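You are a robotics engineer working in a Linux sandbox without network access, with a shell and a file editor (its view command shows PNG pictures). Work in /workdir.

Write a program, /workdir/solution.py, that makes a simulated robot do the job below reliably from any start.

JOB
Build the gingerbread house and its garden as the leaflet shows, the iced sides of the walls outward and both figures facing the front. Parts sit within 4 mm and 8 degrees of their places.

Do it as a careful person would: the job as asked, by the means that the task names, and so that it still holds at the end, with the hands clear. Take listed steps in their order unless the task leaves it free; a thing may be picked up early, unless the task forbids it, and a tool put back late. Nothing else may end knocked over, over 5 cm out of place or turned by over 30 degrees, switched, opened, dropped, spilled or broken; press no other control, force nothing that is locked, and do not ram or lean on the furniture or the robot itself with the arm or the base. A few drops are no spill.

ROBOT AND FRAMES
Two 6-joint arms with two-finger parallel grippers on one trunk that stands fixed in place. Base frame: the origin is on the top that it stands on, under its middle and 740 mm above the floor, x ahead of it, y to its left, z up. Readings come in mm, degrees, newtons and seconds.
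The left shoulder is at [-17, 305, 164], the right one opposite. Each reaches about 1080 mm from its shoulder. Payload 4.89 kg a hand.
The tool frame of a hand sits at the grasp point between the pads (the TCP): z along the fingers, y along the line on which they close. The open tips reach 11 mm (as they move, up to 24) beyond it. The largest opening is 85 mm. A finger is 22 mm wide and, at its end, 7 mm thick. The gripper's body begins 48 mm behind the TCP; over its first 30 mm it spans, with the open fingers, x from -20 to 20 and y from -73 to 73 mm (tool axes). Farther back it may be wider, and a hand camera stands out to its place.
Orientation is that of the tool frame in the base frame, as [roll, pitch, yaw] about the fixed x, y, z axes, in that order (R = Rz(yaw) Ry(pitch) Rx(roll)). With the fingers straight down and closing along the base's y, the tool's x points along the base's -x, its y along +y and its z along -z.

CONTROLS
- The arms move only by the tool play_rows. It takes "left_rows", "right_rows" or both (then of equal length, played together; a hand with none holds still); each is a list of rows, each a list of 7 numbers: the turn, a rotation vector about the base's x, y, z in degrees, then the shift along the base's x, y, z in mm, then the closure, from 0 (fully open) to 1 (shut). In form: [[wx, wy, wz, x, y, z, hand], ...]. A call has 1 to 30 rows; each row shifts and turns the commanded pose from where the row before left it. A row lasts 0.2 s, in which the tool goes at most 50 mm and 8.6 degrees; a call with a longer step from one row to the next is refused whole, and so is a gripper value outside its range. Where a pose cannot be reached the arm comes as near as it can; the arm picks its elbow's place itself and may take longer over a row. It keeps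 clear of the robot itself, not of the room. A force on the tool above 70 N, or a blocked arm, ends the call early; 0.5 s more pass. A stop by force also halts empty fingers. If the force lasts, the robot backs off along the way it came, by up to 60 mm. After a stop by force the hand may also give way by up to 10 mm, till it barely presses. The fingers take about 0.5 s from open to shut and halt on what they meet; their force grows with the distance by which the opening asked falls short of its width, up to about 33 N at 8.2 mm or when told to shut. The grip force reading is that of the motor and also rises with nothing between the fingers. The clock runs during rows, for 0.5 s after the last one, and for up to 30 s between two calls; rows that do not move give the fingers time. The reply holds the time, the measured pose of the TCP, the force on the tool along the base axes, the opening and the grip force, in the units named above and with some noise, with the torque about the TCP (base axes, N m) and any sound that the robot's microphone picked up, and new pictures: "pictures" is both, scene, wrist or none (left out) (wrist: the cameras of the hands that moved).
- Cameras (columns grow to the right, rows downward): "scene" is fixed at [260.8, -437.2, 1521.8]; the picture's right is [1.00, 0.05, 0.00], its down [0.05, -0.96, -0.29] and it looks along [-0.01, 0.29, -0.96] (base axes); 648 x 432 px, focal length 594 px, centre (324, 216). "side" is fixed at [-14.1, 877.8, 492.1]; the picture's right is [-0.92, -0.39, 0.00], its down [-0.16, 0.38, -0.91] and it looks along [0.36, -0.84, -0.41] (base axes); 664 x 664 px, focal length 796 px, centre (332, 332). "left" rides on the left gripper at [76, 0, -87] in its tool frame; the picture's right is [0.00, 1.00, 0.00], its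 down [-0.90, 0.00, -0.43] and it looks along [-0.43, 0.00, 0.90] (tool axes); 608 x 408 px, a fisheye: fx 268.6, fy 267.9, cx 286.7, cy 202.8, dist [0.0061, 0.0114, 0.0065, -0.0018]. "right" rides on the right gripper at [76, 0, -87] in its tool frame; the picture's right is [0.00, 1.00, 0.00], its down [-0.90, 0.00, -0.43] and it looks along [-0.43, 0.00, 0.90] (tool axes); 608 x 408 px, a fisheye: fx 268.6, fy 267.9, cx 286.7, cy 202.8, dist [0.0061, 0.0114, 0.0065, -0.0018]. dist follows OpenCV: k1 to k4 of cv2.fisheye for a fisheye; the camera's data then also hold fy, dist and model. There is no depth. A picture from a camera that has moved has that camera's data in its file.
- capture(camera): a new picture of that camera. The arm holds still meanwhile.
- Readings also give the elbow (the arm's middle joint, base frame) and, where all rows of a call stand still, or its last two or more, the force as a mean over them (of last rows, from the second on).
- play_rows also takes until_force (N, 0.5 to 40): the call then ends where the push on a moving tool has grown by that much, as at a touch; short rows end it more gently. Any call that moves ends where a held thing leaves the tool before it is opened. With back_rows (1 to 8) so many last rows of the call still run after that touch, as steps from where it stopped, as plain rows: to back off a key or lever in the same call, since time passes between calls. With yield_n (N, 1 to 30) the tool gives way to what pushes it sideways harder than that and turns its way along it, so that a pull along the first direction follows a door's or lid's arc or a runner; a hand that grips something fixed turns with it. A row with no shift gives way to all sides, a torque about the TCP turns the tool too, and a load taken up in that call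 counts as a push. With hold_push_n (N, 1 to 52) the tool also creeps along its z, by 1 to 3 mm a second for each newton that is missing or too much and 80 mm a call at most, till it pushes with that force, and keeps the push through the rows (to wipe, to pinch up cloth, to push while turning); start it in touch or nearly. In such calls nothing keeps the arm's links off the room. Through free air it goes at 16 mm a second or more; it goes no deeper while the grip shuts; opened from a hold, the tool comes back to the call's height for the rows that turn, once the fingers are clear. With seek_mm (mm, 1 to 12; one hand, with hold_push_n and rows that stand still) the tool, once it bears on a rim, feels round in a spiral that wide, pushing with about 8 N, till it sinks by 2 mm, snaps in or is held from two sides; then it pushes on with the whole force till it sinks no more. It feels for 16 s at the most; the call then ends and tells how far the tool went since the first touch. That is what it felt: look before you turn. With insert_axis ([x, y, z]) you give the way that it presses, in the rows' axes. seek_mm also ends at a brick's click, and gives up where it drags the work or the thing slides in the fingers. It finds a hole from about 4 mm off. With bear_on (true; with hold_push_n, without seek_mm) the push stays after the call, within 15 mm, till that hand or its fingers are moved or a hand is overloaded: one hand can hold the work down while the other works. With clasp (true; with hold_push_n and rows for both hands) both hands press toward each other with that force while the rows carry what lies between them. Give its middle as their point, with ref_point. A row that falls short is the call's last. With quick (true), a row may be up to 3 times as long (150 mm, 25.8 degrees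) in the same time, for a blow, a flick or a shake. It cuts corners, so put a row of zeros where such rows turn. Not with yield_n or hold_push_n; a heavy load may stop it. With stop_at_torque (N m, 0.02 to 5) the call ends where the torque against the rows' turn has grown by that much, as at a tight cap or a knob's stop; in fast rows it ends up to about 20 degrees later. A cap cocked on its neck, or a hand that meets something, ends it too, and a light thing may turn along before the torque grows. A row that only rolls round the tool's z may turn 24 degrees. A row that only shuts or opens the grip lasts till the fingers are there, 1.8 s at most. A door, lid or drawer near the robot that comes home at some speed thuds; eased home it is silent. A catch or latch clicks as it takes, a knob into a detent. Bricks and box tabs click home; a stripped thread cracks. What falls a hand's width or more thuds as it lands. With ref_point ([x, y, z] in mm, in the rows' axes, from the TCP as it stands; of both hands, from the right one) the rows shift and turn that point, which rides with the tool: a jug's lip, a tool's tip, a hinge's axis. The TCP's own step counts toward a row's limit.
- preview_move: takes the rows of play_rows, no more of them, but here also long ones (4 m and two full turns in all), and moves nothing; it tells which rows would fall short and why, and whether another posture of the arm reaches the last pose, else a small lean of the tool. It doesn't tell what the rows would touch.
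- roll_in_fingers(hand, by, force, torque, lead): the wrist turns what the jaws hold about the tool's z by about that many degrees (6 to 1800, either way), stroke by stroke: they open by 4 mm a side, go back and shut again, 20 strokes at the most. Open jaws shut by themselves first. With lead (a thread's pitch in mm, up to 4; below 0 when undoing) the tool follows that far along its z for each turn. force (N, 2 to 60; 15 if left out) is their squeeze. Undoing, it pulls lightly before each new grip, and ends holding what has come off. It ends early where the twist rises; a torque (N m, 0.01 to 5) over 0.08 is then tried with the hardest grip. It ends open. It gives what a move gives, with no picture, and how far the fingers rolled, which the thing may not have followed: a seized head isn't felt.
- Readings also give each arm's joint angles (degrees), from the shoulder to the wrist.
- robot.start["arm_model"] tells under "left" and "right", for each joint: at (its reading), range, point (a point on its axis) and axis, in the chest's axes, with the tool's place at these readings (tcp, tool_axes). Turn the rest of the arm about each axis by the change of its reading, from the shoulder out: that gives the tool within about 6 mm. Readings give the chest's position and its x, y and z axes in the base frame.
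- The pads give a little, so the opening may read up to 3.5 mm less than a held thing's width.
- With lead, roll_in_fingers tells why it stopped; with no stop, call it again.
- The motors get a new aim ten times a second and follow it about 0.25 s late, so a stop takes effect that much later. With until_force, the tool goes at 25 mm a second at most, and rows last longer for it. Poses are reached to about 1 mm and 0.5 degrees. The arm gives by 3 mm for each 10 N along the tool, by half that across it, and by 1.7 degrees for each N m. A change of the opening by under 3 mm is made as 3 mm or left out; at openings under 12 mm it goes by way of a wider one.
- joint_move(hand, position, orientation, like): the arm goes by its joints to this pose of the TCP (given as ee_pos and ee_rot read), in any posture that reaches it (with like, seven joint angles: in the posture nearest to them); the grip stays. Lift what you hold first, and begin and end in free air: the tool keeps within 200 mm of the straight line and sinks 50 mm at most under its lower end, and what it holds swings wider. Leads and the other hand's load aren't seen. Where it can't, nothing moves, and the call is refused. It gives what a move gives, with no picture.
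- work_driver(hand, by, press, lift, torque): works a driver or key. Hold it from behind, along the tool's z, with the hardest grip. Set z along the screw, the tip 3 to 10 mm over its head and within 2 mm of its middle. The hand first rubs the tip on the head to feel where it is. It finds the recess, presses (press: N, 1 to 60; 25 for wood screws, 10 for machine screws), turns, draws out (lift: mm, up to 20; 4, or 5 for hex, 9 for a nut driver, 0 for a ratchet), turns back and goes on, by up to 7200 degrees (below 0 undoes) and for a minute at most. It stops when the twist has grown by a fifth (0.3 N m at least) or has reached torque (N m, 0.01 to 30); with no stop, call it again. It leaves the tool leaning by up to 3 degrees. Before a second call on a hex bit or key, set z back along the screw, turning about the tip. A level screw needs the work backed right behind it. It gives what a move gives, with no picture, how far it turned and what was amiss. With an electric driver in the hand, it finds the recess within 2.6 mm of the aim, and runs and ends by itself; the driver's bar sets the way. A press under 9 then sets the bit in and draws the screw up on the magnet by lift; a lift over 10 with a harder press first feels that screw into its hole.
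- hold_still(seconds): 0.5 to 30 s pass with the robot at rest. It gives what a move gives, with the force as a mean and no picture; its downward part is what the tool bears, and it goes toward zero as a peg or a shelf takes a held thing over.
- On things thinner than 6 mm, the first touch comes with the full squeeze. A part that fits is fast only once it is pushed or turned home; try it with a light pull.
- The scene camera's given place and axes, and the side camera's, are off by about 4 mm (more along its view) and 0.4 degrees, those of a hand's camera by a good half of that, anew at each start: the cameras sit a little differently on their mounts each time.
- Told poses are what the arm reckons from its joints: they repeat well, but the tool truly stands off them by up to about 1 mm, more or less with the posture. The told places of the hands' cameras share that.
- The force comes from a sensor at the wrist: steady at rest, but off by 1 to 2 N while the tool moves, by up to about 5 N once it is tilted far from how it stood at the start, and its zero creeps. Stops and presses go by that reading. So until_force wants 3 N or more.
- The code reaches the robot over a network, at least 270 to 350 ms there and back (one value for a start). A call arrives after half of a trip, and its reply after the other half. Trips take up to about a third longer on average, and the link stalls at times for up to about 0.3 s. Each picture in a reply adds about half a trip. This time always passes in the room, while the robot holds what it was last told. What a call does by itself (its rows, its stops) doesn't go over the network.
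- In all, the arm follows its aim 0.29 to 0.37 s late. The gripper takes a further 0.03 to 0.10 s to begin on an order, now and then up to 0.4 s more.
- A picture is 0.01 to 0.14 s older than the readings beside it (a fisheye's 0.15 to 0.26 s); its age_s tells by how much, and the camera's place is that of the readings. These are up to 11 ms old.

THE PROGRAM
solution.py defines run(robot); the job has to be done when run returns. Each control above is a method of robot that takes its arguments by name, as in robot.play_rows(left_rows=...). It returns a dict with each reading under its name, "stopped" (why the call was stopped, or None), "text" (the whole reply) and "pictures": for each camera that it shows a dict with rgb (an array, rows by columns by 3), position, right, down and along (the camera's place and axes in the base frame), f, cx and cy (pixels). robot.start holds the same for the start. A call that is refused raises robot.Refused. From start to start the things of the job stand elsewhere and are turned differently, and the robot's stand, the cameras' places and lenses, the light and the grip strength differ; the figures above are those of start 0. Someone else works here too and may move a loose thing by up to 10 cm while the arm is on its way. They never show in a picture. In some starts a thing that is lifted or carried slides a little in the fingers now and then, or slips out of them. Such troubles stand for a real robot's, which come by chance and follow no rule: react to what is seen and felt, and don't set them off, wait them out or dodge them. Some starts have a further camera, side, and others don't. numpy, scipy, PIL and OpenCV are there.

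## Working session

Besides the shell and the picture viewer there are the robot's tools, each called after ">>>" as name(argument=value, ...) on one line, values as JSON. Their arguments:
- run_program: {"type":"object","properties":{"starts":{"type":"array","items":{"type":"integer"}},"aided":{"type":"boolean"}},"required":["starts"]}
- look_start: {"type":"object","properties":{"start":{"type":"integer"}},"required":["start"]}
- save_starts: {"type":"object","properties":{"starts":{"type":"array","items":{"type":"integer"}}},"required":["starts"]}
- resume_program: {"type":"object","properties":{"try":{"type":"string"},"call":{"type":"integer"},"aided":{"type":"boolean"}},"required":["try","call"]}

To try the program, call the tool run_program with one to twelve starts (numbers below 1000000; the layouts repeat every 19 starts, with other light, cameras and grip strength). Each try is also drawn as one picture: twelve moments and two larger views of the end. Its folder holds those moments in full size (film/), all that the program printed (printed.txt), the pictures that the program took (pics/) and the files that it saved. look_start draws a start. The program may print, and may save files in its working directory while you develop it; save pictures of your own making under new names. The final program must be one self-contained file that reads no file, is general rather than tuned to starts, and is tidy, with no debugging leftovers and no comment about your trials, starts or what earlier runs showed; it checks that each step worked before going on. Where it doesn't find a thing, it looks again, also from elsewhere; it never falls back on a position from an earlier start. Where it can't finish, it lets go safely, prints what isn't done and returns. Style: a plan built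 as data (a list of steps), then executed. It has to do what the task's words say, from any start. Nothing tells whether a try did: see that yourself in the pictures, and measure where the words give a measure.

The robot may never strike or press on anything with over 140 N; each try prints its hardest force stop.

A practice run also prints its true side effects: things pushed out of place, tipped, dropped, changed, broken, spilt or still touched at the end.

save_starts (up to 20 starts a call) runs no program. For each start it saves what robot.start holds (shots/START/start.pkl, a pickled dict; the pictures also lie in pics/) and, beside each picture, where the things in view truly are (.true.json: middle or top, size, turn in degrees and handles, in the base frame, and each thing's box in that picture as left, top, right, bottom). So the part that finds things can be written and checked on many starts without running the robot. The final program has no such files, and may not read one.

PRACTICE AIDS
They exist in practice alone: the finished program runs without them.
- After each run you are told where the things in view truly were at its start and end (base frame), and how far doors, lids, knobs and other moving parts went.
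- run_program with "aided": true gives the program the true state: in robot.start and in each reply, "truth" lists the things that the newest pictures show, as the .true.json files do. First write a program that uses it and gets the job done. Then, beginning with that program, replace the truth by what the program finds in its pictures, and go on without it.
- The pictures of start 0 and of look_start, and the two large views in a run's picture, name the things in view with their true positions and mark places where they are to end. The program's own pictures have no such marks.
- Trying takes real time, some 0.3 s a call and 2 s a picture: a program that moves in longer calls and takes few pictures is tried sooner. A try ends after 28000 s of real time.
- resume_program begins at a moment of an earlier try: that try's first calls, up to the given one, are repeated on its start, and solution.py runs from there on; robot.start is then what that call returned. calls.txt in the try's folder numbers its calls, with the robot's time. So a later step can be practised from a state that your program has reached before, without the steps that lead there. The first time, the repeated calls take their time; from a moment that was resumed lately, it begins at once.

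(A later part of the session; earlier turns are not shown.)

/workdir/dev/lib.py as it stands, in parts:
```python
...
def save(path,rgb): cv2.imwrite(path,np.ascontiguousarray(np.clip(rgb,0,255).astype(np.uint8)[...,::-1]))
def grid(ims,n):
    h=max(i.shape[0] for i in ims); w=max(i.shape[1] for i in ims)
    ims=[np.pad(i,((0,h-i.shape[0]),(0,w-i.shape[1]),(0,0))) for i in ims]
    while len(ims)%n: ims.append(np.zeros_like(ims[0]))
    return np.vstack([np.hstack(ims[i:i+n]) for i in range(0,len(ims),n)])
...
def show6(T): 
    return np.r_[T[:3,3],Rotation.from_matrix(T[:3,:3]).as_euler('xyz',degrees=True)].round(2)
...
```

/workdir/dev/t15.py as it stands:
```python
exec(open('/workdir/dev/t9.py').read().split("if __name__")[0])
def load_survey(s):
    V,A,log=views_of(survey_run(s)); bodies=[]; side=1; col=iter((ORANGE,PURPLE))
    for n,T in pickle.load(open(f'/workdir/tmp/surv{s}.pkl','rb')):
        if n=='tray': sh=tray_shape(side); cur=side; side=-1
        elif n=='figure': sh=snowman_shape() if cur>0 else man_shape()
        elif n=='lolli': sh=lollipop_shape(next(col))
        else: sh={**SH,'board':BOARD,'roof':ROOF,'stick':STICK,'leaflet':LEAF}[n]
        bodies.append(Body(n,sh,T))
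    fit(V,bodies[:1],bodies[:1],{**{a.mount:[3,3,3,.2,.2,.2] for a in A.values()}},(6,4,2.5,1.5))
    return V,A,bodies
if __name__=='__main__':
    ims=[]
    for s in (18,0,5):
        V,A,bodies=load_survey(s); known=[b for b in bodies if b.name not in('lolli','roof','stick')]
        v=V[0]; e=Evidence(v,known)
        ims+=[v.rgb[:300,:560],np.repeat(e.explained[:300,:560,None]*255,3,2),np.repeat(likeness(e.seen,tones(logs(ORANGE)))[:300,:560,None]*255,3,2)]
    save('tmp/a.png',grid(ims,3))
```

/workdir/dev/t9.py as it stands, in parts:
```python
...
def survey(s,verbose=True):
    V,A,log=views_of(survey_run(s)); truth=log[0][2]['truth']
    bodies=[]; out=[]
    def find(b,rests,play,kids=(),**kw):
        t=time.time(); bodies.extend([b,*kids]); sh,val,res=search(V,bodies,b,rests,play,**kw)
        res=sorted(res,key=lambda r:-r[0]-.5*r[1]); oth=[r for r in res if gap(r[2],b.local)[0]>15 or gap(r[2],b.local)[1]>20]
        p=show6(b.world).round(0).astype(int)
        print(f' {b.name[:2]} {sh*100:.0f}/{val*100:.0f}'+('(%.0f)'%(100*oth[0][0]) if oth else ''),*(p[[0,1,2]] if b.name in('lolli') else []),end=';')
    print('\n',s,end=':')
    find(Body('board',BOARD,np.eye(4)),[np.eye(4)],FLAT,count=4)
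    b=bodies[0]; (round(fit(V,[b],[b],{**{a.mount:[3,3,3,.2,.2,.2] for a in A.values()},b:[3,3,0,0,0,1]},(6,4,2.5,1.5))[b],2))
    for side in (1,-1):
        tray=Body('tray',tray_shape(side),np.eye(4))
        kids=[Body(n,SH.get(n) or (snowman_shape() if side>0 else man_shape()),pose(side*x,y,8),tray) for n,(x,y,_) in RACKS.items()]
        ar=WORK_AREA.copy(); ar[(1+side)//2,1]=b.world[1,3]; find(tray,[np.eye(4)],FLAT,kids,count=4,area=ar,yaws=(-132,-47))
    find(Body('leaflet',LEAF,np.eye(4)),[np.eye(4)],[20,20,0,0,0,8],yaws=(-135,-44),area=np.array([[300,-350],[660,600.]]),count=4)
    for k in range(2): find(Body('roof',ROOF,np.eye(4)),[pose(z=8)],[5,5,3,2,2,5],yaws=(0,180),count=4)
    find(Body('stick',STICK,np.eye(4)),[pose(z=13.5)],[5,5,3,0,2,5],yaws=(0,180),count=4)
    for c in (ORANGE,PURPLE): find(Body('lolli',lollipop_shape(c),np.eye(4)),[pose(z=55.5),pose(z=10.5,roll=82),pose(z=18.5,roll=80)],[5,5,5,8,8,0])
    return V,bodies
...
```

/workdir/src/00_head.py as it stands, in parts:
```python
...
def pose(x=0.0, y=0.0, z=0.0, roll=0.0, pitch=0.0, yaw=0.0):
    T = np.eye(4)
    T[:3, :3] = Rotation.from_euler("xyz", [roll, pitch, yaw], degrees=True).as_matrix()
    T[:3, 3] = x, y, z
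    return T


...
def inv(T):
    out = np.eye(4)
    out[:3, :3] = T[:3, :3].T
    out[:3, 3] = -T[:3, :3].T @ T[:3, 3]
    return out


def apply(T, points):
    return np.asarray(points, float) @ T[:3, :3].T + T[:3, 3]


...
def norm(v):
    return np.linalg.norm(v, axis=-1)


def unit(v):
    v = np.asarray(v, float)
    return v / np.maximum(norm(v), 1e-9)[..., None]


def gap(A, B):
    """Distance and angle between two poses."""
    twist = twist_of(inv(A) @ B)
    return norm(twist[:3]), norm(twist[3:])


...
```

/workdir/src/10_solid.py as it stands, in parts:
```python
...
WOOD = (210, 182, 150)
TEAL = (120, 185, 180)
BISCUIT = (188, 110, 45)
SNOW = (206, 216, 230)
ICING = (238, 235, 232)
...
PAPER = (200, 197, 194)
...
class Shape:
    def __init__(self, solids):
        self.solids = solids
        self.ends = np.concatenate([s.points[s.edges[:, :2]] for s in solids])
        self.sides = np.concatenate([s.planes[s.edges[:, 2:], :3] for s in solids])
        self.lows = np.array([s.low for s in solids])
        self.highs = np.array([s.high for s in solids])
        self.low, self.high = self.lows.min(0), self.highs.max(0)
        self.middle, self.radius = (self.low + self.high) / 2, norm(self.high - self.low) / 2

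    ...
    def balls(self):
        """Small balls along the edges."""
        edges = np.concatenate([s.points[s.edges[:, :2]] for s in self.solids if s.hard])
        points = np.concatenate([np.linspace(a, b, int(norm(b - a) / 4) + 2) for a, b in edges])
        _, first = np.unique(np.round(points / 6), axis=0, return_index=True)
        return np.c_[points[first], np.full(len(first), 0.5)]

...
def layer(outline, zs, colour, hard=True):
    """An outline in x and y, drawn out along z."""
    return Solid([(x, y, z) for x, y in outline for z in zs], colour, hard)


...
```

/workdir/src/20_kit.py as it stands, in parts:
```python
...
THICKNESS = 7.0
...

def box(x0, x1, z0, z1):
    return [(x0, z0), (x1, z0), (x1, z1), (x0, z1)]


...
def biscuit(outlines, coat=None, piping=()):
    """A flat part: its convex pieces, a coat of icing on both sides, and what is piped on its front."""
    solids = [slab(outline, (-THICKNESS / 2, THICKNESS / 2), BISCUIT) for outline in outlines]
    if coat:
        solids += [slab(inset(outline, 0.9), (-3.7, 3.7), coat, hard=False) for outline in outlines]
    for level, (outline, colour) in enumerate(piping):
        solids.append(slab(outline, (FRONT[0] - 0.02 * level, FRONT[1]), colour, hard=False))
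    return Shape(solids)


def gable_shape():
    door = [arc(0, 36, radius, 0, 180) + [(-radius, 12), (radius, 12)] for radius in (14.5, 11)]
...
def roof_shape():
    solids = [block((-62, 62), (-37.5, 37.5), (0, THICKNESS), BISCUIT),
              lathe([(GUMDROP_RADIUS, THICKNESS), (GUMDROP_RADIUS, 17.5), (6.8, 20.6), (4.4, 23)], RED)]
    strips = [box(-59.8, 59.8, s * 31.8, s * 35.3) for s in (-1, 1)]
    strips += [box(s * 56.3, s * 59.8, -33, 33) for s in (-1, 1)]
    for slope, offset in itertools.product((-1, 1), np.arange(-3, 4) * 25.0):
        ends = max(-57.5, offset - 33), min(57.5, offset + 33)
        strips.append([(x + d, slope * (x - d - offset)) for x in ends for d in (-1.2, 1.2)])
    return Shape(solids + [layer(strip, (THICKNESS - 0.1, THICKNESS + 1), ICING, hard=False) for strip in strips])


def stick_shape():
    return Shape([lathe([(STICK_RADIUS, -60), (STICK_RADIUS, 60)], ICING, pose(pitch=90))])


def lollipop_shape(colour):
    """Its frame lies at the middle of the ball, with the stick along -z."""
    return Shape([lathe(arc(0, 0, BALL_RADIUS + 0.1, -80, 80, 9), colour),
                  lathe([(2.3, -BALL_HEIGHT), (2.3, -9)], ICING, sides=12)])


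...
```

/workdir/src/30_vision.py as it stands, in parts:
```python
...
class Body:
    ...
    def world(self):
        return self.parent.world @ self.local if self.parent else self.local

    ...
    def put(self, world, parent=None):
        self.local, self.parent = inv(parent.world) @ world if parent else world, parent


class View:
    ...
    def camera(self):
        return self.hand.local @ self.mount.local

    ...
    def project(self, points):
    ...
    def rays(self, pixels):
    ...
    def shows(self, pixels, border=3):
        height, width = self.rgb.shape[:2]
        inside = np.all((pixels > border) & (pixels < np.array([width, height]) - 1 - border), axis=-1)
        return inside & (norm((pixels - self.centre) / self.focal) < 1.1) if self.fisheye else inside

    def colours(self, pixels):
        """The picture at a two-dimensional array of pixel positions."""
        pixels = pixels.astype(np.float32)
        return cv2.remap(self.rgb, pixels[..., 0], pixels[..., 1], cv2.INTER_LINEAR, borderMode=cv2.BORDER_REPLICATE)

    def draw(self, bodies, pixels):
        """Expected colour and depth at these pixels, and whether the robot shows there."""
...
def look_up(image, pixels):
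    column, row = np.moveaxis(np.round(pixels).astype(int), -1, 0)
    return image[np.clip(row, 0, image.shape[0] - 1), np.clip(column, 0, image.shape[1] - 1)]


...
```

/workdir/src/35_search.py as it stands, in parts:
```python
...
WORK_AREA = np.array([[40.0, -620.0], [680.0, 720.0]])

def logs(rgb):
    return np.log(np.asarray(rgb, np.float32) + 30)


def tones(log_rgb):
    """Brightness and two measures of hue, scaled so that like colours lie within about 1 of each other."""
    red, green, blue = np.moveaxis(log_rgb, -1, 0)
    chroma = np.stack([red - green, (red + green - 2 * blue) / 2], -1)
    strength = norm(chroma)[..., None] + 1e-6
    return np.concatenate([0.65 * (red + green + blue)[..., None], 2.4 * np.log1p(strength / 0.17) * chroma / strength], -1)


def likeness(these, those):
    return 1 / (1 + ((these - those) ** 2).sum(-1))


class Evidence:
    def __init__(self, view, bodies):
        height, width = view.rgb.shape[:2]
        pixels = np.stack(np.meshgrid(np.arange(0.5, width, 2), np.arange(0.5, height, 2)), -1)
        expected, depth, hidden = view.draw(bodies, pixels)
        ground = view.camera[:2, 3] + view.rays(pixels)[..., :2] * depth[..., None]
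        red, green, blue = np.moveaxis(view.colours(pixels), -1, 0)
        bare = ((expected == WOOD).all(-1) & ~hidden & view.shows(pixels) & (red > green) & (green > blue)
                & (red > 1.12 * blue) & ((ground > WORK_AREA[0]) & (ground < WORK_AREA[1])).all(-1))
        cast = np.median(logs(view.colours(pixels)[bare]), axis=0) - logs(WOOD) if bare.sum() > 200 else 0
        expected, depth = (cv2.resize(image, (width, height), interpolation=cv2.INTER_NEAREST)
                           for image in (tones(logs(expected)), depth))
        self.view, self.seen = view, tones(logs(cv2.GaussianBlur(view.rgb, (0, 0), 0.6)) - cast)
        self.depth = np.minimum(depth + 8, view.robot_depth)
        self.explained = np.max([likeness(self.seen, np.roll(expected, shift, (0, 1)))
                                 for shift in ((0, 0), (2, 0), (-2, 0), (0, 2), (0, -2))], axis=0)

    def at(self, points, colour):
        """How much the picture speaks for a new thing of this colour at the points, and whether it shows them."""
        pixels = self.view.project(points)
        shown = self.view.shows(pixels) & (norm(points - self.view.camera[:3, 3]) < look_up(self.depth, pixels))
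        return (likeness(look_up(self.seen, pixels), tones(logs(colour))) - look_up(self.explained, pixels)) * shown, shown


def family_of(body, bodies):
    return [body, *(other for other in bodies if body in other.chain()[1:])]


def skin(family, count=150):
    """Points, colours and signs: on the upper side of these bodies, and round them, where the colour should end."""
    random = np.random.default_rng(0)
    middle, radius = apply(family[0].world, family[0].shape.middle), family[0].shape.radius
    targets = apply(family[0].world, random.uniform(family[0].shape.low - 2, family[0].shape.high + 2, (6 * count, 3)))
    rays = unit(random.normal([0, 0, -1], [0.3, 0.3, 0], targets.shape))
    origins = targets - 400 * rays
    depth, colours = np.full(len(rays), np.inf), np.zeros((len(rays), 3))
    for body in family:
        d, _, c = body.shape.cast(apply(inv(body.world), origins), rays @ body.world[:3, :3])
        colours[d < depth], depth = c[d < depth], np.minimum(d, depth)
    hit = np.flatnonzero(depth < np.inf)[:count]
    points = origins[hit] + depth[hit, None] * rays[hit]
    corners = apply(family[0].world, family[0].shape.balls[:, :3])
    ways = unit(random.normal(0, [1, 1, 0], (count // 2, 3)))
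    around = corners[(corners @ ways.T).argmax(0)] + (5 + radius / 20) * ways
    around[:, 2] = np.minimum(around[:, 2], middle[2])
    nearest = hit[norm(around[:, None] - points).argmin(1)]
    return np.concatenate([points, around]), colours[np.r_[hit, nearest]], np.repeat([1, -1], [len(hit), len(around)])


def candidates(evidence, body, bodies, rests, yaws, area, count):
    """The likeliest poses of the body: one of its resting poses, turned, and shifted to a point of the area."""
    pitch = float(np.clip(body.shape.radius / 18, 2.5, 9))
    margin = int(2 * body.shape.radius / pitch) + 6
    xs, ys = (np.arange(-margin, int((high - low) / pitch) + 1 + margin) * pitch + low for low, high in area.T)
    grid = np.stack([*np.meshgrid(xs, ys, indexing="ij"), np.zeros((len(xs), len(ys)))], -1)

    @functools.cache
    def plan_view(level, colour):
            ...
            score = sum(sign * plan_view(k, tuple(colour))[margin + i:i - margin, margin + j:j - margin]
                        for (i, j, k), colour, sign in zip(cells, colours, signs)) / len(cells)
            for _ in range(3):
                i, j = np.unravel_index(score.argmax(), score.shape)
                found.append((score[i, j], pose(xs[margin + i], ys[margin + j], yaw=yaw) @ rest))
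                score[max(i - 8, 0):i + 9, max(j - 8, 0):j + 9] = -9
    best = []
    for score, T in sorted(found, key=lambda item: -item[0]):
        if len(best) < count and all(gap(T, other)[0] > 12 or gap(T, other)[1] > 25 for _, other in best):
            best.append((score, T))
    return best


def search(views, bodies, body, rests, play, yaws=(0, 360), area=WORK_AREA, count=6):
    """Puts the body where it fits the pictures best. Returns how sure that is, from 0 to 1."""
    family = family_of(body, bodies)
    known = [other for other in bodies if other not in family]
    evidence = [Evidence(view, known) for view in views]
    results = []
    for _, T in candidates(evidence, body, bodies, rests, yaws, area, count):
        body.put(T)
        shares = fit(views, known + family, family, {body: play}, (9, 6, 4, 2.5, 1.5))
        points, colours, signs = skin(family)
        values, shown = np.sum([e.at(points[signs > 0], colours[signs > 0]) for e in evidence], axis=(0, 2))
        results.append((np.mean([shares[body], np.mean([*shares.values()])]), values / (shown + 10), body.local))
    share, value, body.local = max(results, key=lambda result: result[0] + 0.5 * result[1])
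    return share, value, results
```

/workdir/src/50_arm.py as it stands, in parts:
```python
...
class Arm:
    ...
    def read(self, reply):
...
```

View /workdir/tmp/a.png

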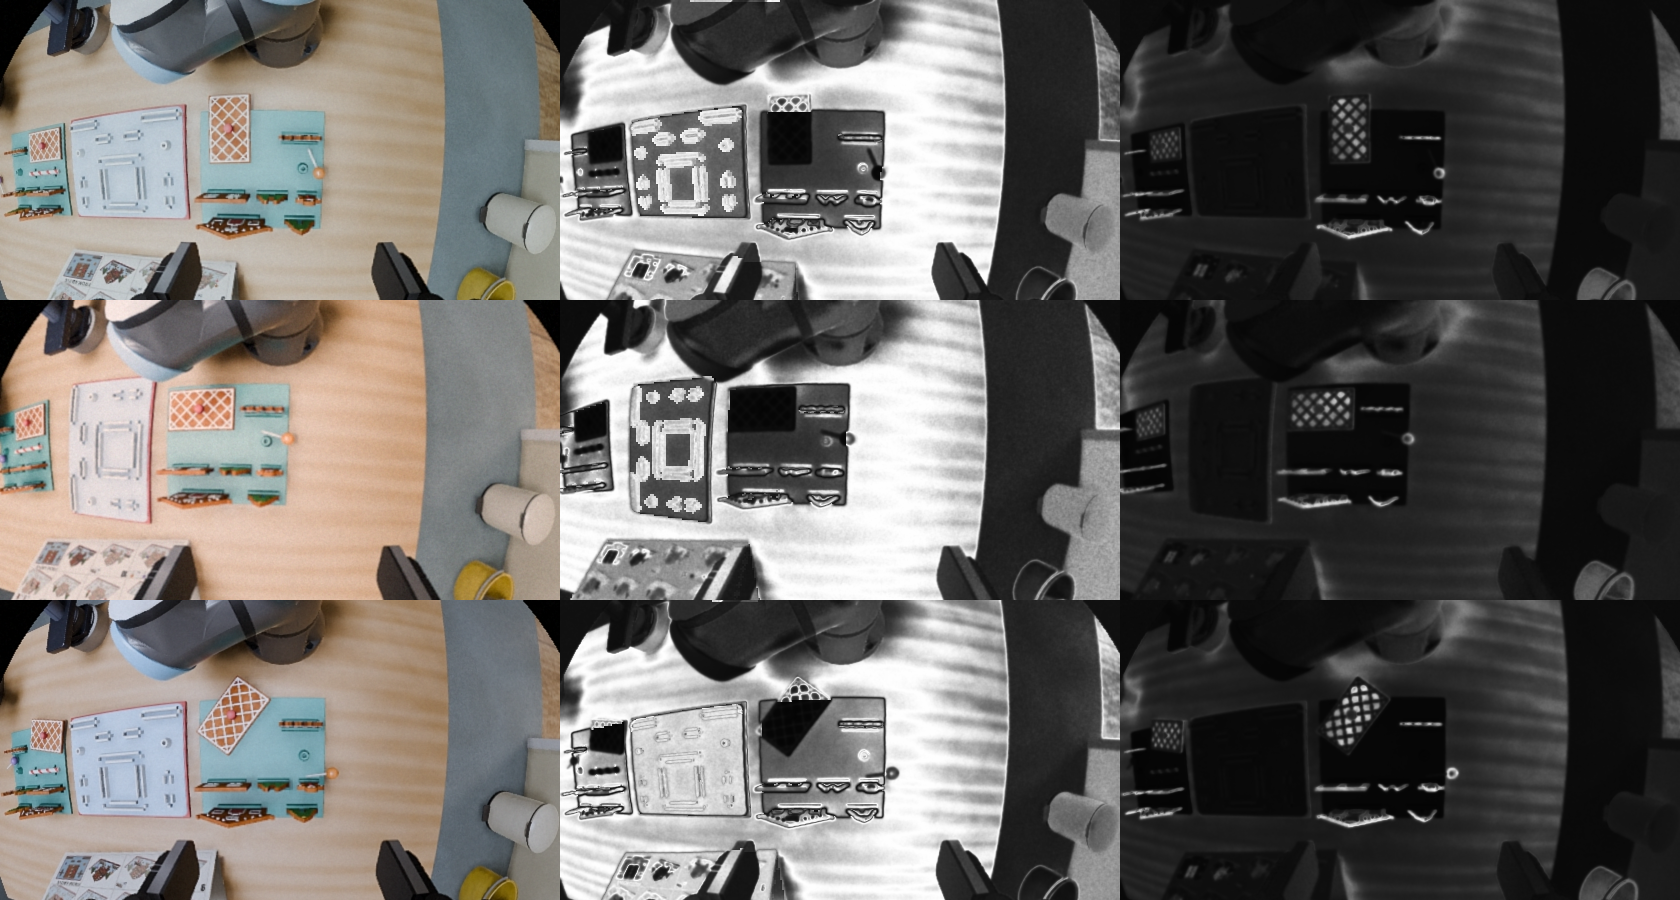

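```bash
cd /workdir && cat > dev/t16.py <<'E'
exec(open('/workdir/dev/t15.py').read().split("if __name__=='__main__':\n    ims")[0])
for s in (0,1,2,3,5,7,12,14,18):
    V,A,bodies=load_survey(s)
    for v in (V[0],V[2]):
        h,w=v.rgb.shape[:2]; px=np.stack(np.meshgrid(np.arange(0.5,w,2),np.arange(0.5,h,2)),-1)
        ex,d,hid=v.draw(bodies,px); seen=v.colours(px); ok=~hid&v.shows(px)&(d<800)
        print(s,*[ (np.median(seen[m],0).astype(int) if (m:=((ex==c).all(-1)&ok)).sum()>20 else None) for c in (WOOD,TEAL,SNOW,ICING,BISCUIT,PAPER)])
E
OMP_NUM_THREADS=1 python3 dev/t16.py
```

```text
0 [207 170 145] [169 187 184] [226 217 217] [230 201 188] [211 148 116] [194 179 168]
0 [187 183 174] [134 181 194] [193 216 236] [201 207 211] [178 145 124] [183 196 206]
1 [137 119 100] [ 90 136 143] [159 174 191] [171 164 159] [137  96  67] [101 105 105]
1 [167 146 124] [119 154 156] [168 179 191] [180 172 168] [156 112  83] [154 155 154]
2 [183 143 109] [135 172 165] [209 212 217] [222 199 182] [181 117  77] [145 133 119]
2 [161 142 120] [112 153 154] [168 184 198] [182 178 171] [153 106  69] [151 154 153]
3 [172 137 107] [116 155 154] [193 202 214] [201 182 177] [185 128 100] [152 137 130]
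3 [154 126 104] [110 134 130] [157 161 167] [169 152 144] [151  99  71] [144 135 129]
5 [167 144 127] [129 168 179] [180 195 216] [194 187 188] [169 121  95] [136 133 135]
5 [203 174 151] [143 180 181] [208 215 225] [224 205 195] [195 135  99] [200 193 190]
7 [193 163 135] [153 187 185] [217 221 226] [229 213 198] [198 141 104] [175 168 159]
7 [170 154 136] [122 155 157] [170 180 190] [181 175 173] [162 121  96] [159 160 159]
12 [184 161 143] [151 184 190] [207 216 228] [214 204 206] [190 151 127] [174 171 170]
12 [194 168 151] [147 173 176] [200 201 210] [208 192 189] [190 138 115] [192 179 175]
14 [168 138 109] [111 159 160] [196 209 222] [214 200 190] [175 120  81] None
14 [181 158 136] [131 171 175] [190 205 221] [206 198 194] [177 124  90] [86 84 82]
18 [171 156 137] [142 176 179] [187 199 209] [189 187 191] [174 149 132] [146 146 145]
18 [205 181 165] [159 185 189] [215 216 226] [222 205 201] [203 151 126] [200 192 194]
```

```bash
cd /workdir && python3 - <<'E'
p='src/35_search.py'; s=open(p).read()
a=s.index('class Evidence:'); b=s.index('    def at(self')
s=s[:a]+'''def commonest(log_rgb):
    samples = log_rgb[::len(log_rgb) // 300 + 1]
    return samples[(likeness(tones(samples)[:, None], tones(samples)) ** 3).sum(1).argmax()]


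class Evidence:
    """A picture, freed of its colour cast, and how well the known bodies explain each of its pixels."""

    def __init__(self, view, bodies):
        height, width = view.rgb.shape[:2]
        pixels = np.stack(np.meshgrid(np.arange(0.5, width, 2), np.arange(0.5, height, 2)), -1)
        drawn, depth, hidden = view.draw(bodies, pixels)
        ground = view.camera[:2, 3] + view.rays(pixels)[..., :2] * depth[..., None]
        usable = ~hidden & view.shows(pixels) & ((ground > WORK_AREA[0]) & (ground < WORK_AREA[1])).all(-1)
        seen = logs(view.colours(pixels))
        surfaces = [((drawn == colour).all(-1), colour) for colour in (WOOD, TEAL, SNOW)]
        casts = [(area, commonest(seen[area & usable]) - logs(colour)) for area, colour in surfaces
                 if np.count_nonzero(area & usable) > 200]
        cast = np.mean([own for _, own in casts], axis=0) if casts else 0
        expected = logs(drawn)
        for area, own in casts:
            expected[area] += own - cast
        expected, depth = (cv2.resize(image, (width, height), interpolation=cv2.INTER_NEAREST)
                           for image in (tones(expected), depth))
        self.view, self.seen = view, tones(logs(cv2.GaussianBlur(view.rgb, (0, 0), 0.6)) - cast)
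        self.depth = np.minimum(depth + 8, view.robot_depth)
        self.explained = np.max([likeness(self.seen, np.roll(expected, shift, (0, 1)))
                                 for shift in ((0, 0), (2, 0), (-2, 0), (0, 2), (0, -2))], axis=0)

'''+s[b:]
s=s.replace('''        if len(best) < count and all(gap(T, other)[0] > 12 or gap(T, other)[1] > 25 for _, other in best):
            best.append((score, T))
''','''        if len(best) < count and not any(alike(body.shape, T, other, 12, 25) for other in best):
            best.append(T)
''')
s=s.replace("for _, T in candidates(","for T in candidates(")
s=s.replace('''def candidates(''','''def alike(shape, A, B, distance, angle):
    """Whether the shape lies much the same in both poses."""
    return any(np.all(np.less(gap(A @ turn, B), (distance, angle))) for turn in shape.symmetries)


def candidates(''')
open(p,'w').write(s)
p='src/10_solid.py'; s=open(p).read()
s=s.replace("TEAL = (120, 185, 180)","TEAL = (135, 188, 185)")
s=s.replace('''    def __init__(self, solids):
        self.solids = solids
''','''    def __init__(self, solids, symmetries=(np.eye(4),)):
        self.solids, self.symmetries = solids, symmetries
''')
open(p,'w').write(s)
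p='src/20_kit.py'; s=open(p).read()
s=s.replace('''    return Shape(solids)


def gable''','''    return Shape(solids, spins(2 if coat else 1))


def gable''')
s=s.replace('''def box(x0''','''def spins(count):
    return [pose(yaw=yaw) for yaw in np.arange(count) * 360 / count]


def box(x0''')
s=s.replace('''    return Shape(solids + [layer(strip, (THICKNESS - 0.1, THICKNESS + 1), ICING, hard=False) for strip in strips])''','''    solids += [layer(strip, (THICKNESS - 0.1, THICKNESS + 1), ICING, hard=False) for strip in strips]
    return Shape(solids, spins(2))''')
s=s.replace("ICING, pose(pitch=90))])","ICING, pose(pitch=90))], spins(2))")
s=s.replace("ICING, sides=12)])","ICING, sides=12)], spins(24))")
open(p,'w').write(s)
E
export OMP_NUM_THREADS=1; (python3 dev/t9.py 0 1 2 3 4 5 6 7 8 9 > tmp/o1.txt 2>&1 & python3 dev/t9.py 10 11 12 13 14 15 16 17 18 > tmp/o2.txt 2>&1; wait); cat tmp/o1.txt tmp/o2.txt
```

```text
 0: bo 43/9(18); tr 73/29(13); tr 73/25(14); le 81/37(16); ro 71/22(68); ro 68/21(12); st 93/36(73); lo 38/-30(4) 337 -320 10; lo 81/7(45) 258 -315 20;
 1: bo 86/60(33); tr 78/37(8); tr 77/26(9); le 71/44(6); ro 83/27(83); ro 83/26(18); st 91/44(72); lo 83/19(62) 161 524 15; lo 93/8(76) 225 -241 19;
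 2: bo 49/60(23); tr 78/45(16); tr 78/30(14); le 74/42(8); ro 87/32(86); ro 87/12(20); st 92/37(73); lo 81/21(20) 252 454 54; lo 95/1(58) 131 -310 12;
 3: bo 76/58(29); tr 71/34(12); tr 68/26(9); le 79/38(44); ro 64/26(62); ro 62/23(12); st 89/42(70); lo 86/-3(69) 202 476 17; lo 81/6(60) 235 -239 22;
 4: bo 68/57(27); tr 81/39(15); tr 78/29(8); le 74/37(10); ro 88/28(88); ro 88/14(22); st 91/36(73); lo 86/19(79) 248 527 15; lo 93/19(38) 290 -308 11;
 5: bo 59/47(24); tr 74/39(13); tr 75/36(11); le 76/38(11); ro 88/8(86); ro 86/8(18); st 91/38(70); lo 62/10(56) 327 507 10; lo 85/17(49) 270 -274 16;
 6: bo 79/47(30); tr 78/37(17); tr 75/29(9); le 76/41(7); ro 84/28(82); ro 82/26(15); st 94/39(74); lo 81/-0(0) 247 405 55; lo 94/11(19) 282 -393 11;
 7: bo 68/30(30); tr 78/32(16); tr 75/28(9); le 80/38(10); ro 84/24(82); ro 82/25(15); st 91/36(76); lo 71/17(51) 204 466 11; lo 80/18(52) 289 -276 11;
 8: bo 78/38(28); tr 70/30(12); tr 71/26(8); le 73/38(9); ro 66/23(62); ro 62/24(27); st 90/40(71); lo 84/7(21) 257 537 13; lo 82/10(45) 222 -214 20;
 9: bo 64/51(26); tr 73/35; tr 75/28; le 70/43(33); ro 80/26(74); ro 74/25(14); st 93/42(72); lo 86/21(18) 233 567 10; lo 82/4(51) 155 -224 18;
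 10: bo 75/37(29); tr 74/31(15); tr 73/29(11); le 76/33(13); ro 80/26(77); ro 77/25(14); st 92/33(73); lo 0/13(0) 578 685 56; lo 90/12(47) 325 -261 20;
 11: bo 63/32(28); tr 77/34(15); tr 73/28; le 72/40(12); ro 82/26(83); ro 83/23(16); st 92/38(73); lo 81/-4(0) 284 410 53; lo 52/4(41) 209 -321 19;
 12: bo 73/13(29); tr 77/29(15); tr 76/37(10); le 83/37(41); ro 80/23(11); ro 39/-5(17); st 91/33(72); lo 93/11(54) 238 461 20; lo 85/8(56) 312 -307 11;
 13: bo 75/64(30); tr 77/37(15); tr 78/25(13); le 76/41(11); ro 85/27(83); ro 83/28(17); st 93/41(73); lo 77/21(59) 271 473 18; lo 85/14(75) 304 -298 12;
 14: bo 92/63(35); tr 82/37(16); tr 79/19(11); le 73/42; ro 88/28(87); ro 87/29(43); st 93/41(73); lo 83/30(79) 249 507 56; lo 78/24(62) 245 -210 56;
 15: bo 79/53(31); tr 80/34(16); tr 79/30; le 80/34(7); ro 85/27(85); ro 85/26(17); st 93/39(78); lo 0/13(0) 562 702 56; lo 81/20(47) 213 -238 12;
 16: bo 80/46(30); tr 71/34(14); tr 71/27(10); le 71/41(11); ro 69/24(65); ro 65/23(13); st 88/39(72); lo 75/1(0) 285 454 56; lo 66/18(68) 196 -254 11;
 17: bo 72/30(29); tr 77/28(15); tr 76/29(8); le 77/33(11); ro 79/24(78); ro 78/24(16); st 92/38(70); lo 26/11(30) 145 525 12; lo 85/6(45) 296 -210 53;
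 18: bo 68/2(23); tr 75/25(9); tr 76/29(8); le 73/33(41); ro 71/22(10); ro 77/9(36); st 92/37(74); lo 29/-33(0) 400 -273 10; lo 22/-10(18) 314 -378 12;
```

```bash
cd /workdir && python3 - <<'E'
p='src/35_search.py'; s=open(p).read()
a=s.index('def logs('); b=s.index('def family_of')
s=s[:a]+'''def tones(rgb):
    """Brightness and two measures of hue, scaled so that like colours lie within about 1 of each other."""
    return np.log(np.asarray(rgb, np.float32) + 30) @ np.float32([[0.9, 6, 3], [0.9, -6, 3], [0.9, 0, -6]])


def commonest(samples):
    samples = samples[::len(samples) // 300 + 1]
    return samples[np.exp(-norm(samples[:, None] - samples) ** 2 * 3).sum(1).argmax()]


class Evidence:
    """How the colours of a picture differ from those of the known bodies, its colour cast aside."""

    def __init__(self, view, bodies):
        height, width = view.rgb.shape[:2]
        pixels = np.stack(np.meshgrid(np.arange(0.5, width, 2), np.arange(0.5, height, 2)), -1)
        drawn, depth, hidden = view.draw(bodies, pixels)
        ground = view.camera[:2, 3] + view.rays(pixels)[..., :2] * depth[..., None]
        usable = ~hidden & view.shows(pixels) & ((ground > WORK_AREA[0]) & (ground < WORK_AREA[1])).all(-1)
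        expected, seen = tones(drawn), tones(view.colours(pixels))
        areas = [(drawn == colour).all(-1) & usable for colour in (WOOD, TEAL, SNOW)]
        casts = [(area, commonest((seen - expected)[area])) for area in areas if np.count_nonzero(area) > 200]
        lit = expected + (np.mean([cast for _, cast in casts], axis=0) if casts else 0)
        for area, cast in casts:
            lit[area] = expected[area] + cast
        self.expected, lit, depth = (cv2.resize(image, (width, height), interpolation=cv2.INTER_NEAREST)
                                     for image in (expected, lit, depth))
        self.view, self.depth = view, np.minimum(depth + 8, view.robot_depth)
        seen = tones(cv2.GaussianBlur(view.rgb, (0, 0), 0.6))
        changes = np.array([seen - np.roll(lit, shift, (0, 1)) for shift in ((0, 0), (2, 0), (-2, 0), (0, 2), (0, -2))])
        self.change = unit(changes[0]) * norm(changes).min(0)[..., None]

    def at(self, points, colour):
        """How much the picture speaks for a new thing of this colour at the points, and whether it shows them."""
        pixels = self.view.project(points)
        shown = self.view.shows(pixels) & (norm(points - self.view.camera[:3, 3]) < look_up(self.depth, pixels))
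        change, wanted = look_up(self.change, pixels), tones(colour) - look_up(self.expected, pixels)
        size = norm(change) / (norm(wanted) + 0.5)
        cosine = np.maximum((unit(change) * unit(wanted)).sum(-1), 0)
        return np.minimum(2 * size, 1) * (1.25 * cosine ** 4 - 0.25) * shown, shown


'''+s[b:]
open(p,'w').write(s)
E
export OMP_NUM_THREADS=1; (python3 dev/t9.py 0 1 2 3 4 5 6 7 8 9 > tmp/o1.txt 2>&1 & python3 dev/t9.py 10 11 12 13 14 15 16 17 18 > tmp/o2.txt 2>&1; wait); cat tmp/o1.txt tmp/o2.txt
```

```text
 0: bo 16/80(6); tr 73/58(12); tr 73/56(9); le 6/66(5); ro 72/70(68); ro 68/70(26); st 91/73(4); lo 82/52(0) 266 432 14; lo 71/59(79) 256 -317 20;
 1: bo 86/87(33); tr 79/63(13); tr 77/55(8); le 7/67(6); ro 83/78(83); ro 83/74(18); st 90/83(50); lo 87/64(57) 163 523 20; lo 95/69(72) 225 -241 20;
 2: bo 50/84(9); tr 78/68(15); tr 77/56(10); le 7/64(4); ro 87/77(87); ro 87/68(37); st 90/79(75); lo 82/73(4) 255 454 53; lo 94/51(54) 134 -309 14;
 3: bo 76/87(8); tr 71/60(13); tr 68/54(9); le 11/58(7); ro 64/77(63); ro 63/74(13); st 89/86(5); lo 83/56(49) 202 475 17; lo 82/65(57) 235 -240 21;
 4: bo 69/83(27); tr 81/63(13); tr 78/55(12); le 14/60(8); ro 88/79(88); ro 88/67(22); st 91/80(66); lo 87/66(17) 248 527 15; lo 93/72(37) 290 -308 11;
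 5: bo 59/87(10); tr 74/63; tr 75/60(15); le 7/63(7); ro 86/65(38); ro 55/57(43); st 91/81(4); lo 81/61(0) 327 507 12; lo 87/61(53) 270 -273 20;
 6: bo 79/86(30); tr 78/61(8); tr 75/57(7); le 76/63(7); ro 84/76(82); ro 82/76(35); st 93/81(77); lo 81/59(3) 247 405 55; lo 94/64(26) 282 -393 11;
 7: bo 29/84(12); tr 79/59(16); tr 75/54(9); le 7/66(6); ro 83/75(82); ro 82/74(16); st 91/81(46); lo 71/64(47) 204 465 11; lo 92/62(50) 288 -275 18;
 8: bo 78/87(28); tr 70/62(6); tr 71/55(7); le 11/63(9); ro 66/71(62); ro 62/74(9); st 88/83(68); lo 82/63(66) 257 535 19; lo 82/64(42) 222 -214 20;
 9: bo 64/86(26); tr 73/62(10); tr 75/56(8); le 16/68(8); ro 80/73(74); ro 74/76(32); st 91/83(76); lo 89/72(18) 233 567 11; lo 82/56(43) 156 -224 21;
 10: bo 74/86(29); tr 74/60(15); tr 73/56(8); le 10/59(8); ro 80/74(77); ro 77/73(15); st 90/77(4); lo 3/55(0) 585 695 56; lo 90/64(48) 325 -261 20;
 11: bo 64/84(28); tr 78/59(9); tr 73/55(8); le 11/69(5); ro 82/76(83); ro 83/74(16); st 93/81(77); lo 81/56(2) 284 410 53; lo 89/55(63) 209 -321 20;
 12: bo 73/84(29); tr 77/61(9); tr 76/63(7); le 10/62(6); ro 80/73(13); ro 39/48(36); st 91/78(18); lo 93/66(53) 238 461 20; lo 81/61(56) 312 -307 12;
 13: bo 16/84(11); tr 64/62(15); tr 61/54(9); le 45/62(8); ro 80/77(62); ro 62/73(14); st 91/81(76); lo 65/64(0) 271 472 19; lo 77/62(57) 304 -294 19;
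 14: bo 92/88(7); tr 82/62(8); tr 79/47(10); le 8/69(10); ro 88/79(87); ro 87/78(43); st 91/84(75); lo 79/79(0) 249 507 56; lo 79/72(22) 245 -210 56;
 15: bo 79/87(11); tr 80/60; tr 79/57(9); le 80/60(6); ro 85/78(85); ro 85/76(17); st 91/79(78); lo 89/58(6) 213 507 11; lo 92/69(42) 214 -238 20;
 16: bo 80/87(10); tr 71/61; tr 70/55(8); le 7/67(6); ro 69/73(64); ro 64/74(29); st 88/84(72); lo 76/59(3) 285 455 56; lo 80/65(67) 198 -253 20;
 17: bo 72/85(29); tr 77/59(16); tr 76/54(8); le 10/54(6); ro 79/75(78); ro 78/73(15); st 92/81(74); lo 93/63(35) 146 525 12; lo 84/64(39) 296 -210 53;
 18: bo 67/81(23); tr 76/59(10); tr 76/56(18); le 7/58(8); ro 77/59(70); ro 70/70(33); st 93/78(50); lo 87/56(62) 326 486 19; lo 87/44(38) 314 -379 13;
```

```bash
cd /workdir && cat > dev/t17.py <<'E'
exec(open('/workdir/dev/t15.py').read().split("if __name__=='__main__':\n    ims")[0])
ims=[]
for s in (1,7,13,12):
    V,A,bodies=load_survey(s)
    g=np.stack(np.meshgrid(np.arange(-200,1000,4.),np.arange(1000,-1000,-4.)),-1); g=np.dstack([g,0*g[...,0]])
    tot=0;n=0;col=0
    for v in V:
        e=Evidence(v,[]); val,sh=e.at(g,PAPER); tot=tot+val; n=n+sh; col=col+v.colours(v.project(g))*sh[...,None]
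    im=(col/(n[...,None]+1e-6)).astype(np.uint8).copy()
    for x in range(0,1000,200): cv2.line(im,((x+200)//4,0),((x+200)//4,500),(255,0,0),1)
    for y in range(-800,1000,200): cv2.line(im,(0,(1000-y)//4),(300,(1000-y)//4),(255,0,0),1)
    ims.append(np.vstack([im,np.repeat((tot/(n+.5))[...,None],3,2)*200+50]))
save('tmp/a.png',grid(ims,4))
E
OMP_NUM_THREADS=1 python3 dev/t17.py
```

```text
(no output)
```

View /workdir/tmp/a.png

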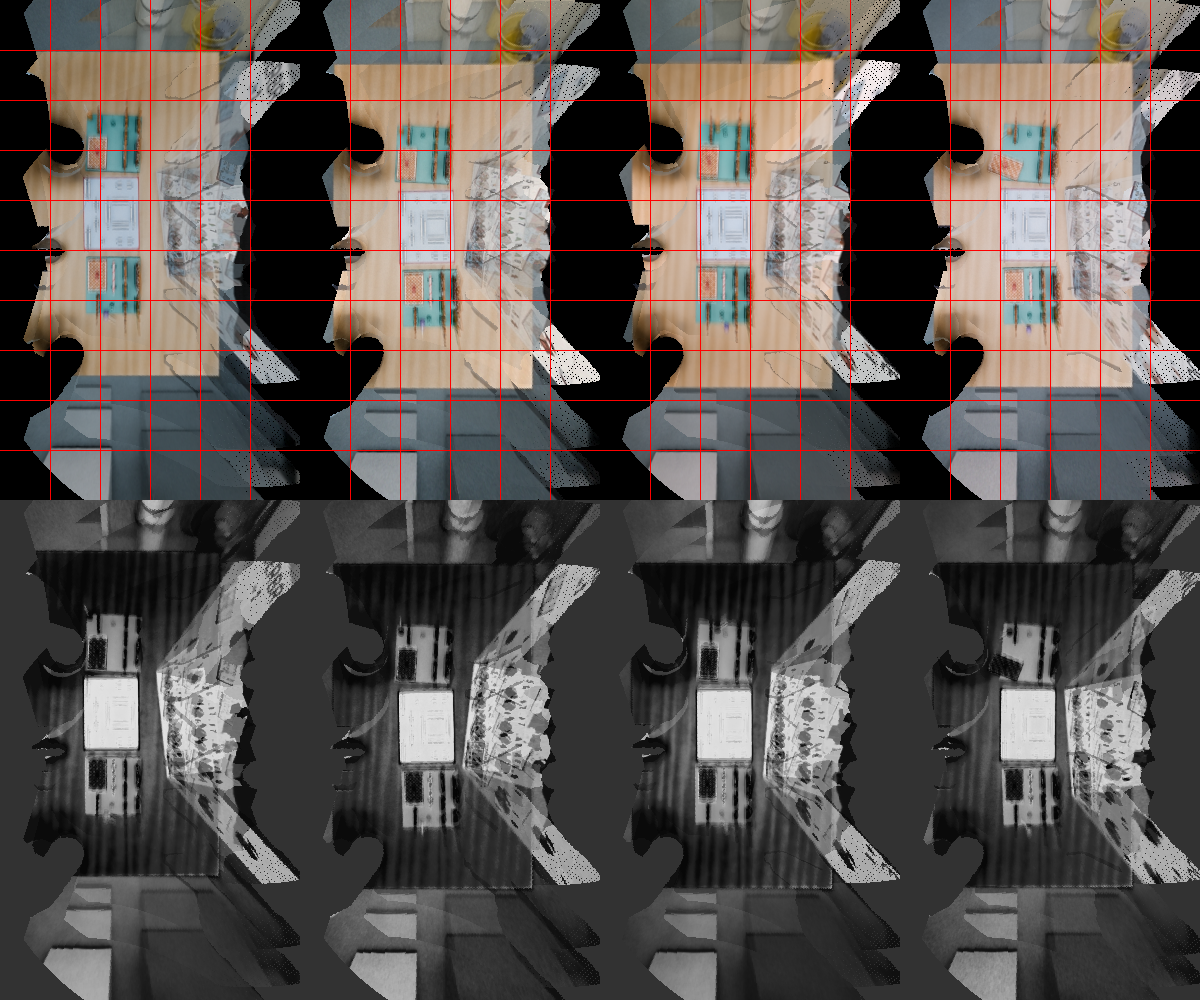

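```bash
cd /workdir && python3 - <<'E'
p='src/35_search.py'; s=open(p).read()
a=s.index('def skin('); b=s.index('def alike')
s=s[:a]+'''def skin(family, count=130):
    """Points, colours and signs: on the upper side of these bodies, and round them, where the colour should end."""
    random = np.random.default_rng(0)
    T, shape = family[0].world, family[0].shape

    def seen_through(targets, rays):
        origins = targets - 400 * rays
        casts = [body.shape.cast(apply(inv(body.world), origins), rays @ body.world[:3, :3]) for body in family]
        depths, _, colours = map(np.array, zip(*casts))
        first, index = depths.argmin(0), np.arange(len(rays))
        return depths[first, index] - 400, colours[first, index]

    targets = apply(T, random.uniform(shape.low - 2, shape.high + 2, (6 * count, 3)))
    rays = unit(random.normal([0, 0, -1], [0.3, 0.3, 0], targets.shape))
    depths, colours = seen_through(targets, rays)
    hit = np.flatnonzero(depths < np.inf)[:count]
    points, colours = targets[hit] + depths[hit, None] * rays[hit], colours[hit]

    around = apply(T, random.choice(shape.balls[:, :3], 20 * count))
    around += (6 + shape.radius / 20) * unit(random.normal(0, [1, 1, 0], around.shape))
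    for ray in unit([(0.3, 0, -1), (-0.3, 0, -1), (0, 0.3, -1), (0, -0.3, -1)]):
        around = around[np.isinf(seen_through(around, np.tile(ray, (len(around), 1)))[0])]
    around = around[:2 * count // 3]
    colours = np.concatenate([colours, colours[norm(around[:, None] - points).argmin(1)]])
    return np.concatenate([points, around]), colours, np.repeat([1, -1], [len(points), len(around)])


'''+s[b:]
open(p,'w').write(s)
E
sed -i 's/count=4)/count=6)/g' dev/t9.py
export OMP_NUM_THREADS=1; time (python3 dev/t9.py 0 1 2 3 4 5 6 7 8 9 > tmp/o1.txt 2>&1 & python3 dev/t9.py 10 11 12 13 14 15 16 17 18 > tmp/o2.txt 2>&1; wait); cat tmp/o1.txt tmp/o2.txt
```

```text
 0: bo 43/81(18); tr 73/60(14); tr 73/56(7); le 81/70(9); ro 72/70(69); ro 69/70(31); st 93/75(73); lo 82/51(64) 267 433 14; lo 66/55(44) 258 -316 19;
 1: bo 86/88(33); tr 78/63(16); tr 77/55(7); le 71/67(8); ro 83/77(83); ro 83/73(40); st 91/83(84); lo 87/67(63) 163 523 20; lo 95/70(73) 225 -241 20;
 2: bo 50/85(23); tr 78/67(15); tr 78/56(7); le 8/60(10); ro 87/77(87); ro 87/65(42); st 92/79(74); lo 83/73(14) 255 454 54; lo 95/53(42) 133 -310 11;
 3: bo 76/88(29); tr 72/63(12); tr 68/55(7); le 15/63(13); ro 64/75(63); ro 63/73(28); st 90/84(69); lo 83/52(49) 202 475 19; lo 81/61(57) 235 -239 22;
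 4: bo 68/86(27); tr 81/63(15); tr 78/54(14); le 74/58(11); ro 88/78(88); ro 88/66(54); st 93/80(73); lo 86/68(80) 248 527 15; lo 93/71(37) 290 -308 11;
 5: bo 59/88(25); tr 74/63(10); tr 75/60(19); le 10/56(9); ro 88/64(86); ro 86/62(40); st 91/79(70); lo 81/65(55) 327 508 12; lo 87/58(57) 270 -273 20;
 6: bo 79/87(30); tr 78/63(15); tr 76/57(26); le 75/71(20); ro 84/75(82); ro 82/74(37); st 94/80(74); lo 81/56(40) 247 405 55; lo 94/65(21) 282 -393 11;
 7: bo 68/86(29); tr 78/60(16); tr 75/55(9); le 76/68(11); ro 84/74(83); ro 83/74(39); st 92/79(71); lo 73/65(50) 205 466 12; lo 91/60(50) 288 -275 18;
 8: bo 78/86(28); tr 70/62(13); tr 71/55(6); le 32/66(8); ro 66/70(62); ro 62/72(30); st 90/80(74); lo 83/68(69) 257 538 12; lo 82/59(42) 222 -214 20;
 9: bo 64/88(26); tr 73/63(14); tr 75/55(21); le 71/69(32); ro 80/72(74); ro 74/75(33); st 93/82(74); lo 89/74(39) 233 567 11; lo 82/53(51) 156 -224 21;
 10: bo 74/88(29); tr 74/60(15); tr 73/56(17); le 8/62(9); ro 80/73(77); ro 77/73(32); st 92/77(73); lo 86/54(60) 179 466 11; lo 90/63(48) 325 -261 20;
 11: bo 63/86(28); tr 77/60(15); tr 73/56(19); le 19/67(9); ro 82/75(82); ro 82/74(36); st 92/79(73); lo 82/55(43) 284 410 54; lo 90/55(51) 209 -320 21;
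 12: bo 73/87(29); tr 77/61(15); tr 76/64(9); le 83/67(16); ro 80/72(82); ro 82/51(39); st 91/77(74); lo 93/68(54) 238 461 20; lo 81/61(56) 312 -307 12;
 13: bo 75/88(30); tr 77/62(15); tr 78/55(8); le 77/64(13); ro 85/77(83); ro 83/77(39); st 93/80(84); lo 78/70(42) 271 472 18; lo 85/72(64) 304 -298 12;
 14: bo 92/89(35); tr 82/62(15); tr 79/48(11); le 34/70(10); ro 88/78(87); ro 87/77(41); st 93/82(73); lo 76/78(0) 249 507 56; lo 78/71(46) 245 -210 56;
 15: bo 79/89(32); tr 80/60(13); tr 79/58(21); le 80/64(9); ro 85/78(85); ro 85/76(37); st 93/80(74); lo 89/58(56) 213 508 10; lo 92/66(40) 214 -238 20;
 16: bo 80/88(30); tr 71/61(15); tr 70/55(20); le 71/69(10); ro 69/72(65); ro 65/74(27); st 90/82(79); lo 74/60(35) 285 455 56; lo 80/63(67) 198 -253 20;
 17: bo 72/86(29); tr 77/60(12); tr 76/55(7); le 36/56(10); ro 79/74(78); ro 78/73(36); st 91/79(70); lo 93/67(26) 146 525 12; lo 85/62(51) 296 -210 53;
 18: bo 67/83(23); tr 76/60(15); tr 76/56(19); le 73/58(11); ro 77/57(70); ro 70/69(28); st 93/74(71); lo 87/56(65) 326 486 19; lo 87/42(40) 314 -379 13;
real	7m36.538s
user	14m12.081s
sys	0m12.406s
```

```bash
cd /workdir && python3 - <<'E'
p='src/35_search.py'; s=open(p).read()
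s=s.replace('''    targets = apply(T, random.uniform(shape.low - 2, shape.high + 2, (6 * count, 3)))
''','''    inner = random.uniform(shape.low - 2, shape.high + 2, (2 * count, 3))
    rim = random.normal(random.choice(shape.balls[:, :3], 4 * count), 1 + shape.radius / 40)
    targets = apply(T, random.permutation(np.concatenate([inner, rim])))
''')
open(p,'w').write(s)
E
cat > dev/t18.py <<'E'
exec(open('/workdir/dev/t15.py').read().split("if __name__=='__main__':\n    ims")[0])
for s in map(int,sys.argv[1:]):
    V,A,bodies=load_survey(s); bodies=[b for b in bodies if b.name not in('lolli','roof','stick')]; b=[b for b in bodies if b.name=='leaflet'][0]
    sh,val,res=search(V,bodies,b,[np.eye(4)],[20,20,0,0,0,8],yaws=(-135,-44),area=np.array([[300,-350],[660,600.]]),count=5)
    print(s,show6(b.world)[[0,1,5]].round(),[round(float(r[0]),2) for r in res])
E
export OMP_NUM_THREADS=1; time (python3 dev/t18.py 0 1 2 3 4 5 6 7 8 9 > tmp/o1.txt 2>&1 & python3 dev/t18.py 10 11 12 13 14 15 16 17 18 > tmp/o2.txt 2>&1; wait); cat tmp/o1.txt tmp/o2.txt
```

```text
0 [464.  31. -87.] [0.81, 0.08, 0.07, 0.08, 0.81]
1 [ 441.  307. -118.] [0.07, 0.08, 0.07, 0.08, 0.06]
2 [446. 111. -87.] [0.73, 0.07, 0.08, 0.07, 0.1]
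3 [ 479.  239. -118.] [0.05, 0.07, 0.09, 0.06, 0.1]
4 [453. 235. -93.] [0.1, 0.09, 0.16, 0.74, 0.11]
5 [495.  82. -85.] [0.1, 0.06, 0.76, 0.06, 0.1]
6 [408.  98. -84.] [0.05, 0.19, 0.37, 0.14, 0.75]
7 [ 455.  215. -107.] [0.09, 0.07, 0.08, 0.09, 0.1]
8 [425. 245. -92.] [0.08, 0.14, 0.73, 0.08, 0.73]
9 [413. 269. -93.] [0.09, 0.13, 0.08, 0.09, 0.71]
10 [ 574.  376. -135.] [0.1, 0.06, 0.08, 0.09, 0.04]
11 [461. -24. -85.] [0.72, 0.12, 0.12, 0.09, 0.06]
12 [470.  32. -86.] [0.08, 0.13, 0.84, 0.09, 0.83]
13 [ 487.  329. -134.] [0.07, 0.07, 0.11, 0.09, 0.1]
14 [430. 210. -98.] [0.19, 0.11, 0.73, 0.12, 0.08]
15 [503. 161. -93.] [0.08, 0.08, 0.11, 0.79, 0.8]
16 [406. 113. -87.] [0.08, 0.09, 0.11, 0.07, 0.05]
17 [483. 219. -89.] [0.09, 0.16, 0.77, 0.11, 0.08]
18 [ 510. -111.  -45.] [0.1, 0.08, 0.09, 0.06, 0.08]
real	0m35.631s
user	1m6.052s
sys	0m0.860s
```

```bash
cd /workdir && cat > dev/t19.py <<'E'
exec(open('/workdir/dev/t15.py').read().split("if __name__=='__main__':\n    ims")[0])
s=7
V,A,bodies=load_survey(s); bodies=[b for b in bodies if b.name not in('lolli','roof','stick')]; b=[b for b in bodies if b.name=='leaflet'][0]
T0=b.world; known=[x for x in bodies if x is not b]; ev=[Evidence(v,known) for v in V]
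C=candidates(ev,b,bodies,[np.eye(4)],(-135,-44),np.array([[300,-350],[660,600.]]),3)
b.put(np.eye(4)); P,c,sg=skin([b]); print(len(P),(sg<0).sum()); ims=[]
for T in [T0,*C]:
    W=apply(T,P); val,sh=np.sum([e.at(W,c) for e in ev],0); sc=val/(sh+.5)
    print(show6(T),(sc*sg).mean().round(3),sc[sg>0].mean().round(2),sc[sg<0].mean().round(2),sh[sg>0].mean(),sh[sg<0].mean())
for T in [T0,C[0]]:
  for v in V[:2]:
    im=v.rgb.astype(np.uint8).copy()
    for p,g in zip(v.project(apply(T,P)),sg): cv2.circle(im,tuple(p.astype(int).tolist()),2,(0,200,0) if g>0 else (255,0,0),-1)
    ims.append(im)
save('tmp/a.png',grid(ims,2))
E
OMP_NUM_THREADS=1 python3 dev/t19.py
```

```text
216 86
[470.51 139.99   0.     0.    -0.   -96.36] 0.198 0.46 0.2 2.0538461538461537 3.5930232558139537
[ 462.  244.    0.    0.    0. -117.] 0.232 0.44 0.08 2.4076923076923076 2.4651162790697674
[ 498.  325.    0.    0.    0. -123.] 0.219 0.43 0.1 2.1923076923076925 2.63953488372093
[ 453.  226.    0.    0.    0. -111.] 0.217 0.41 0.08 2.4 2.63953488372093
```

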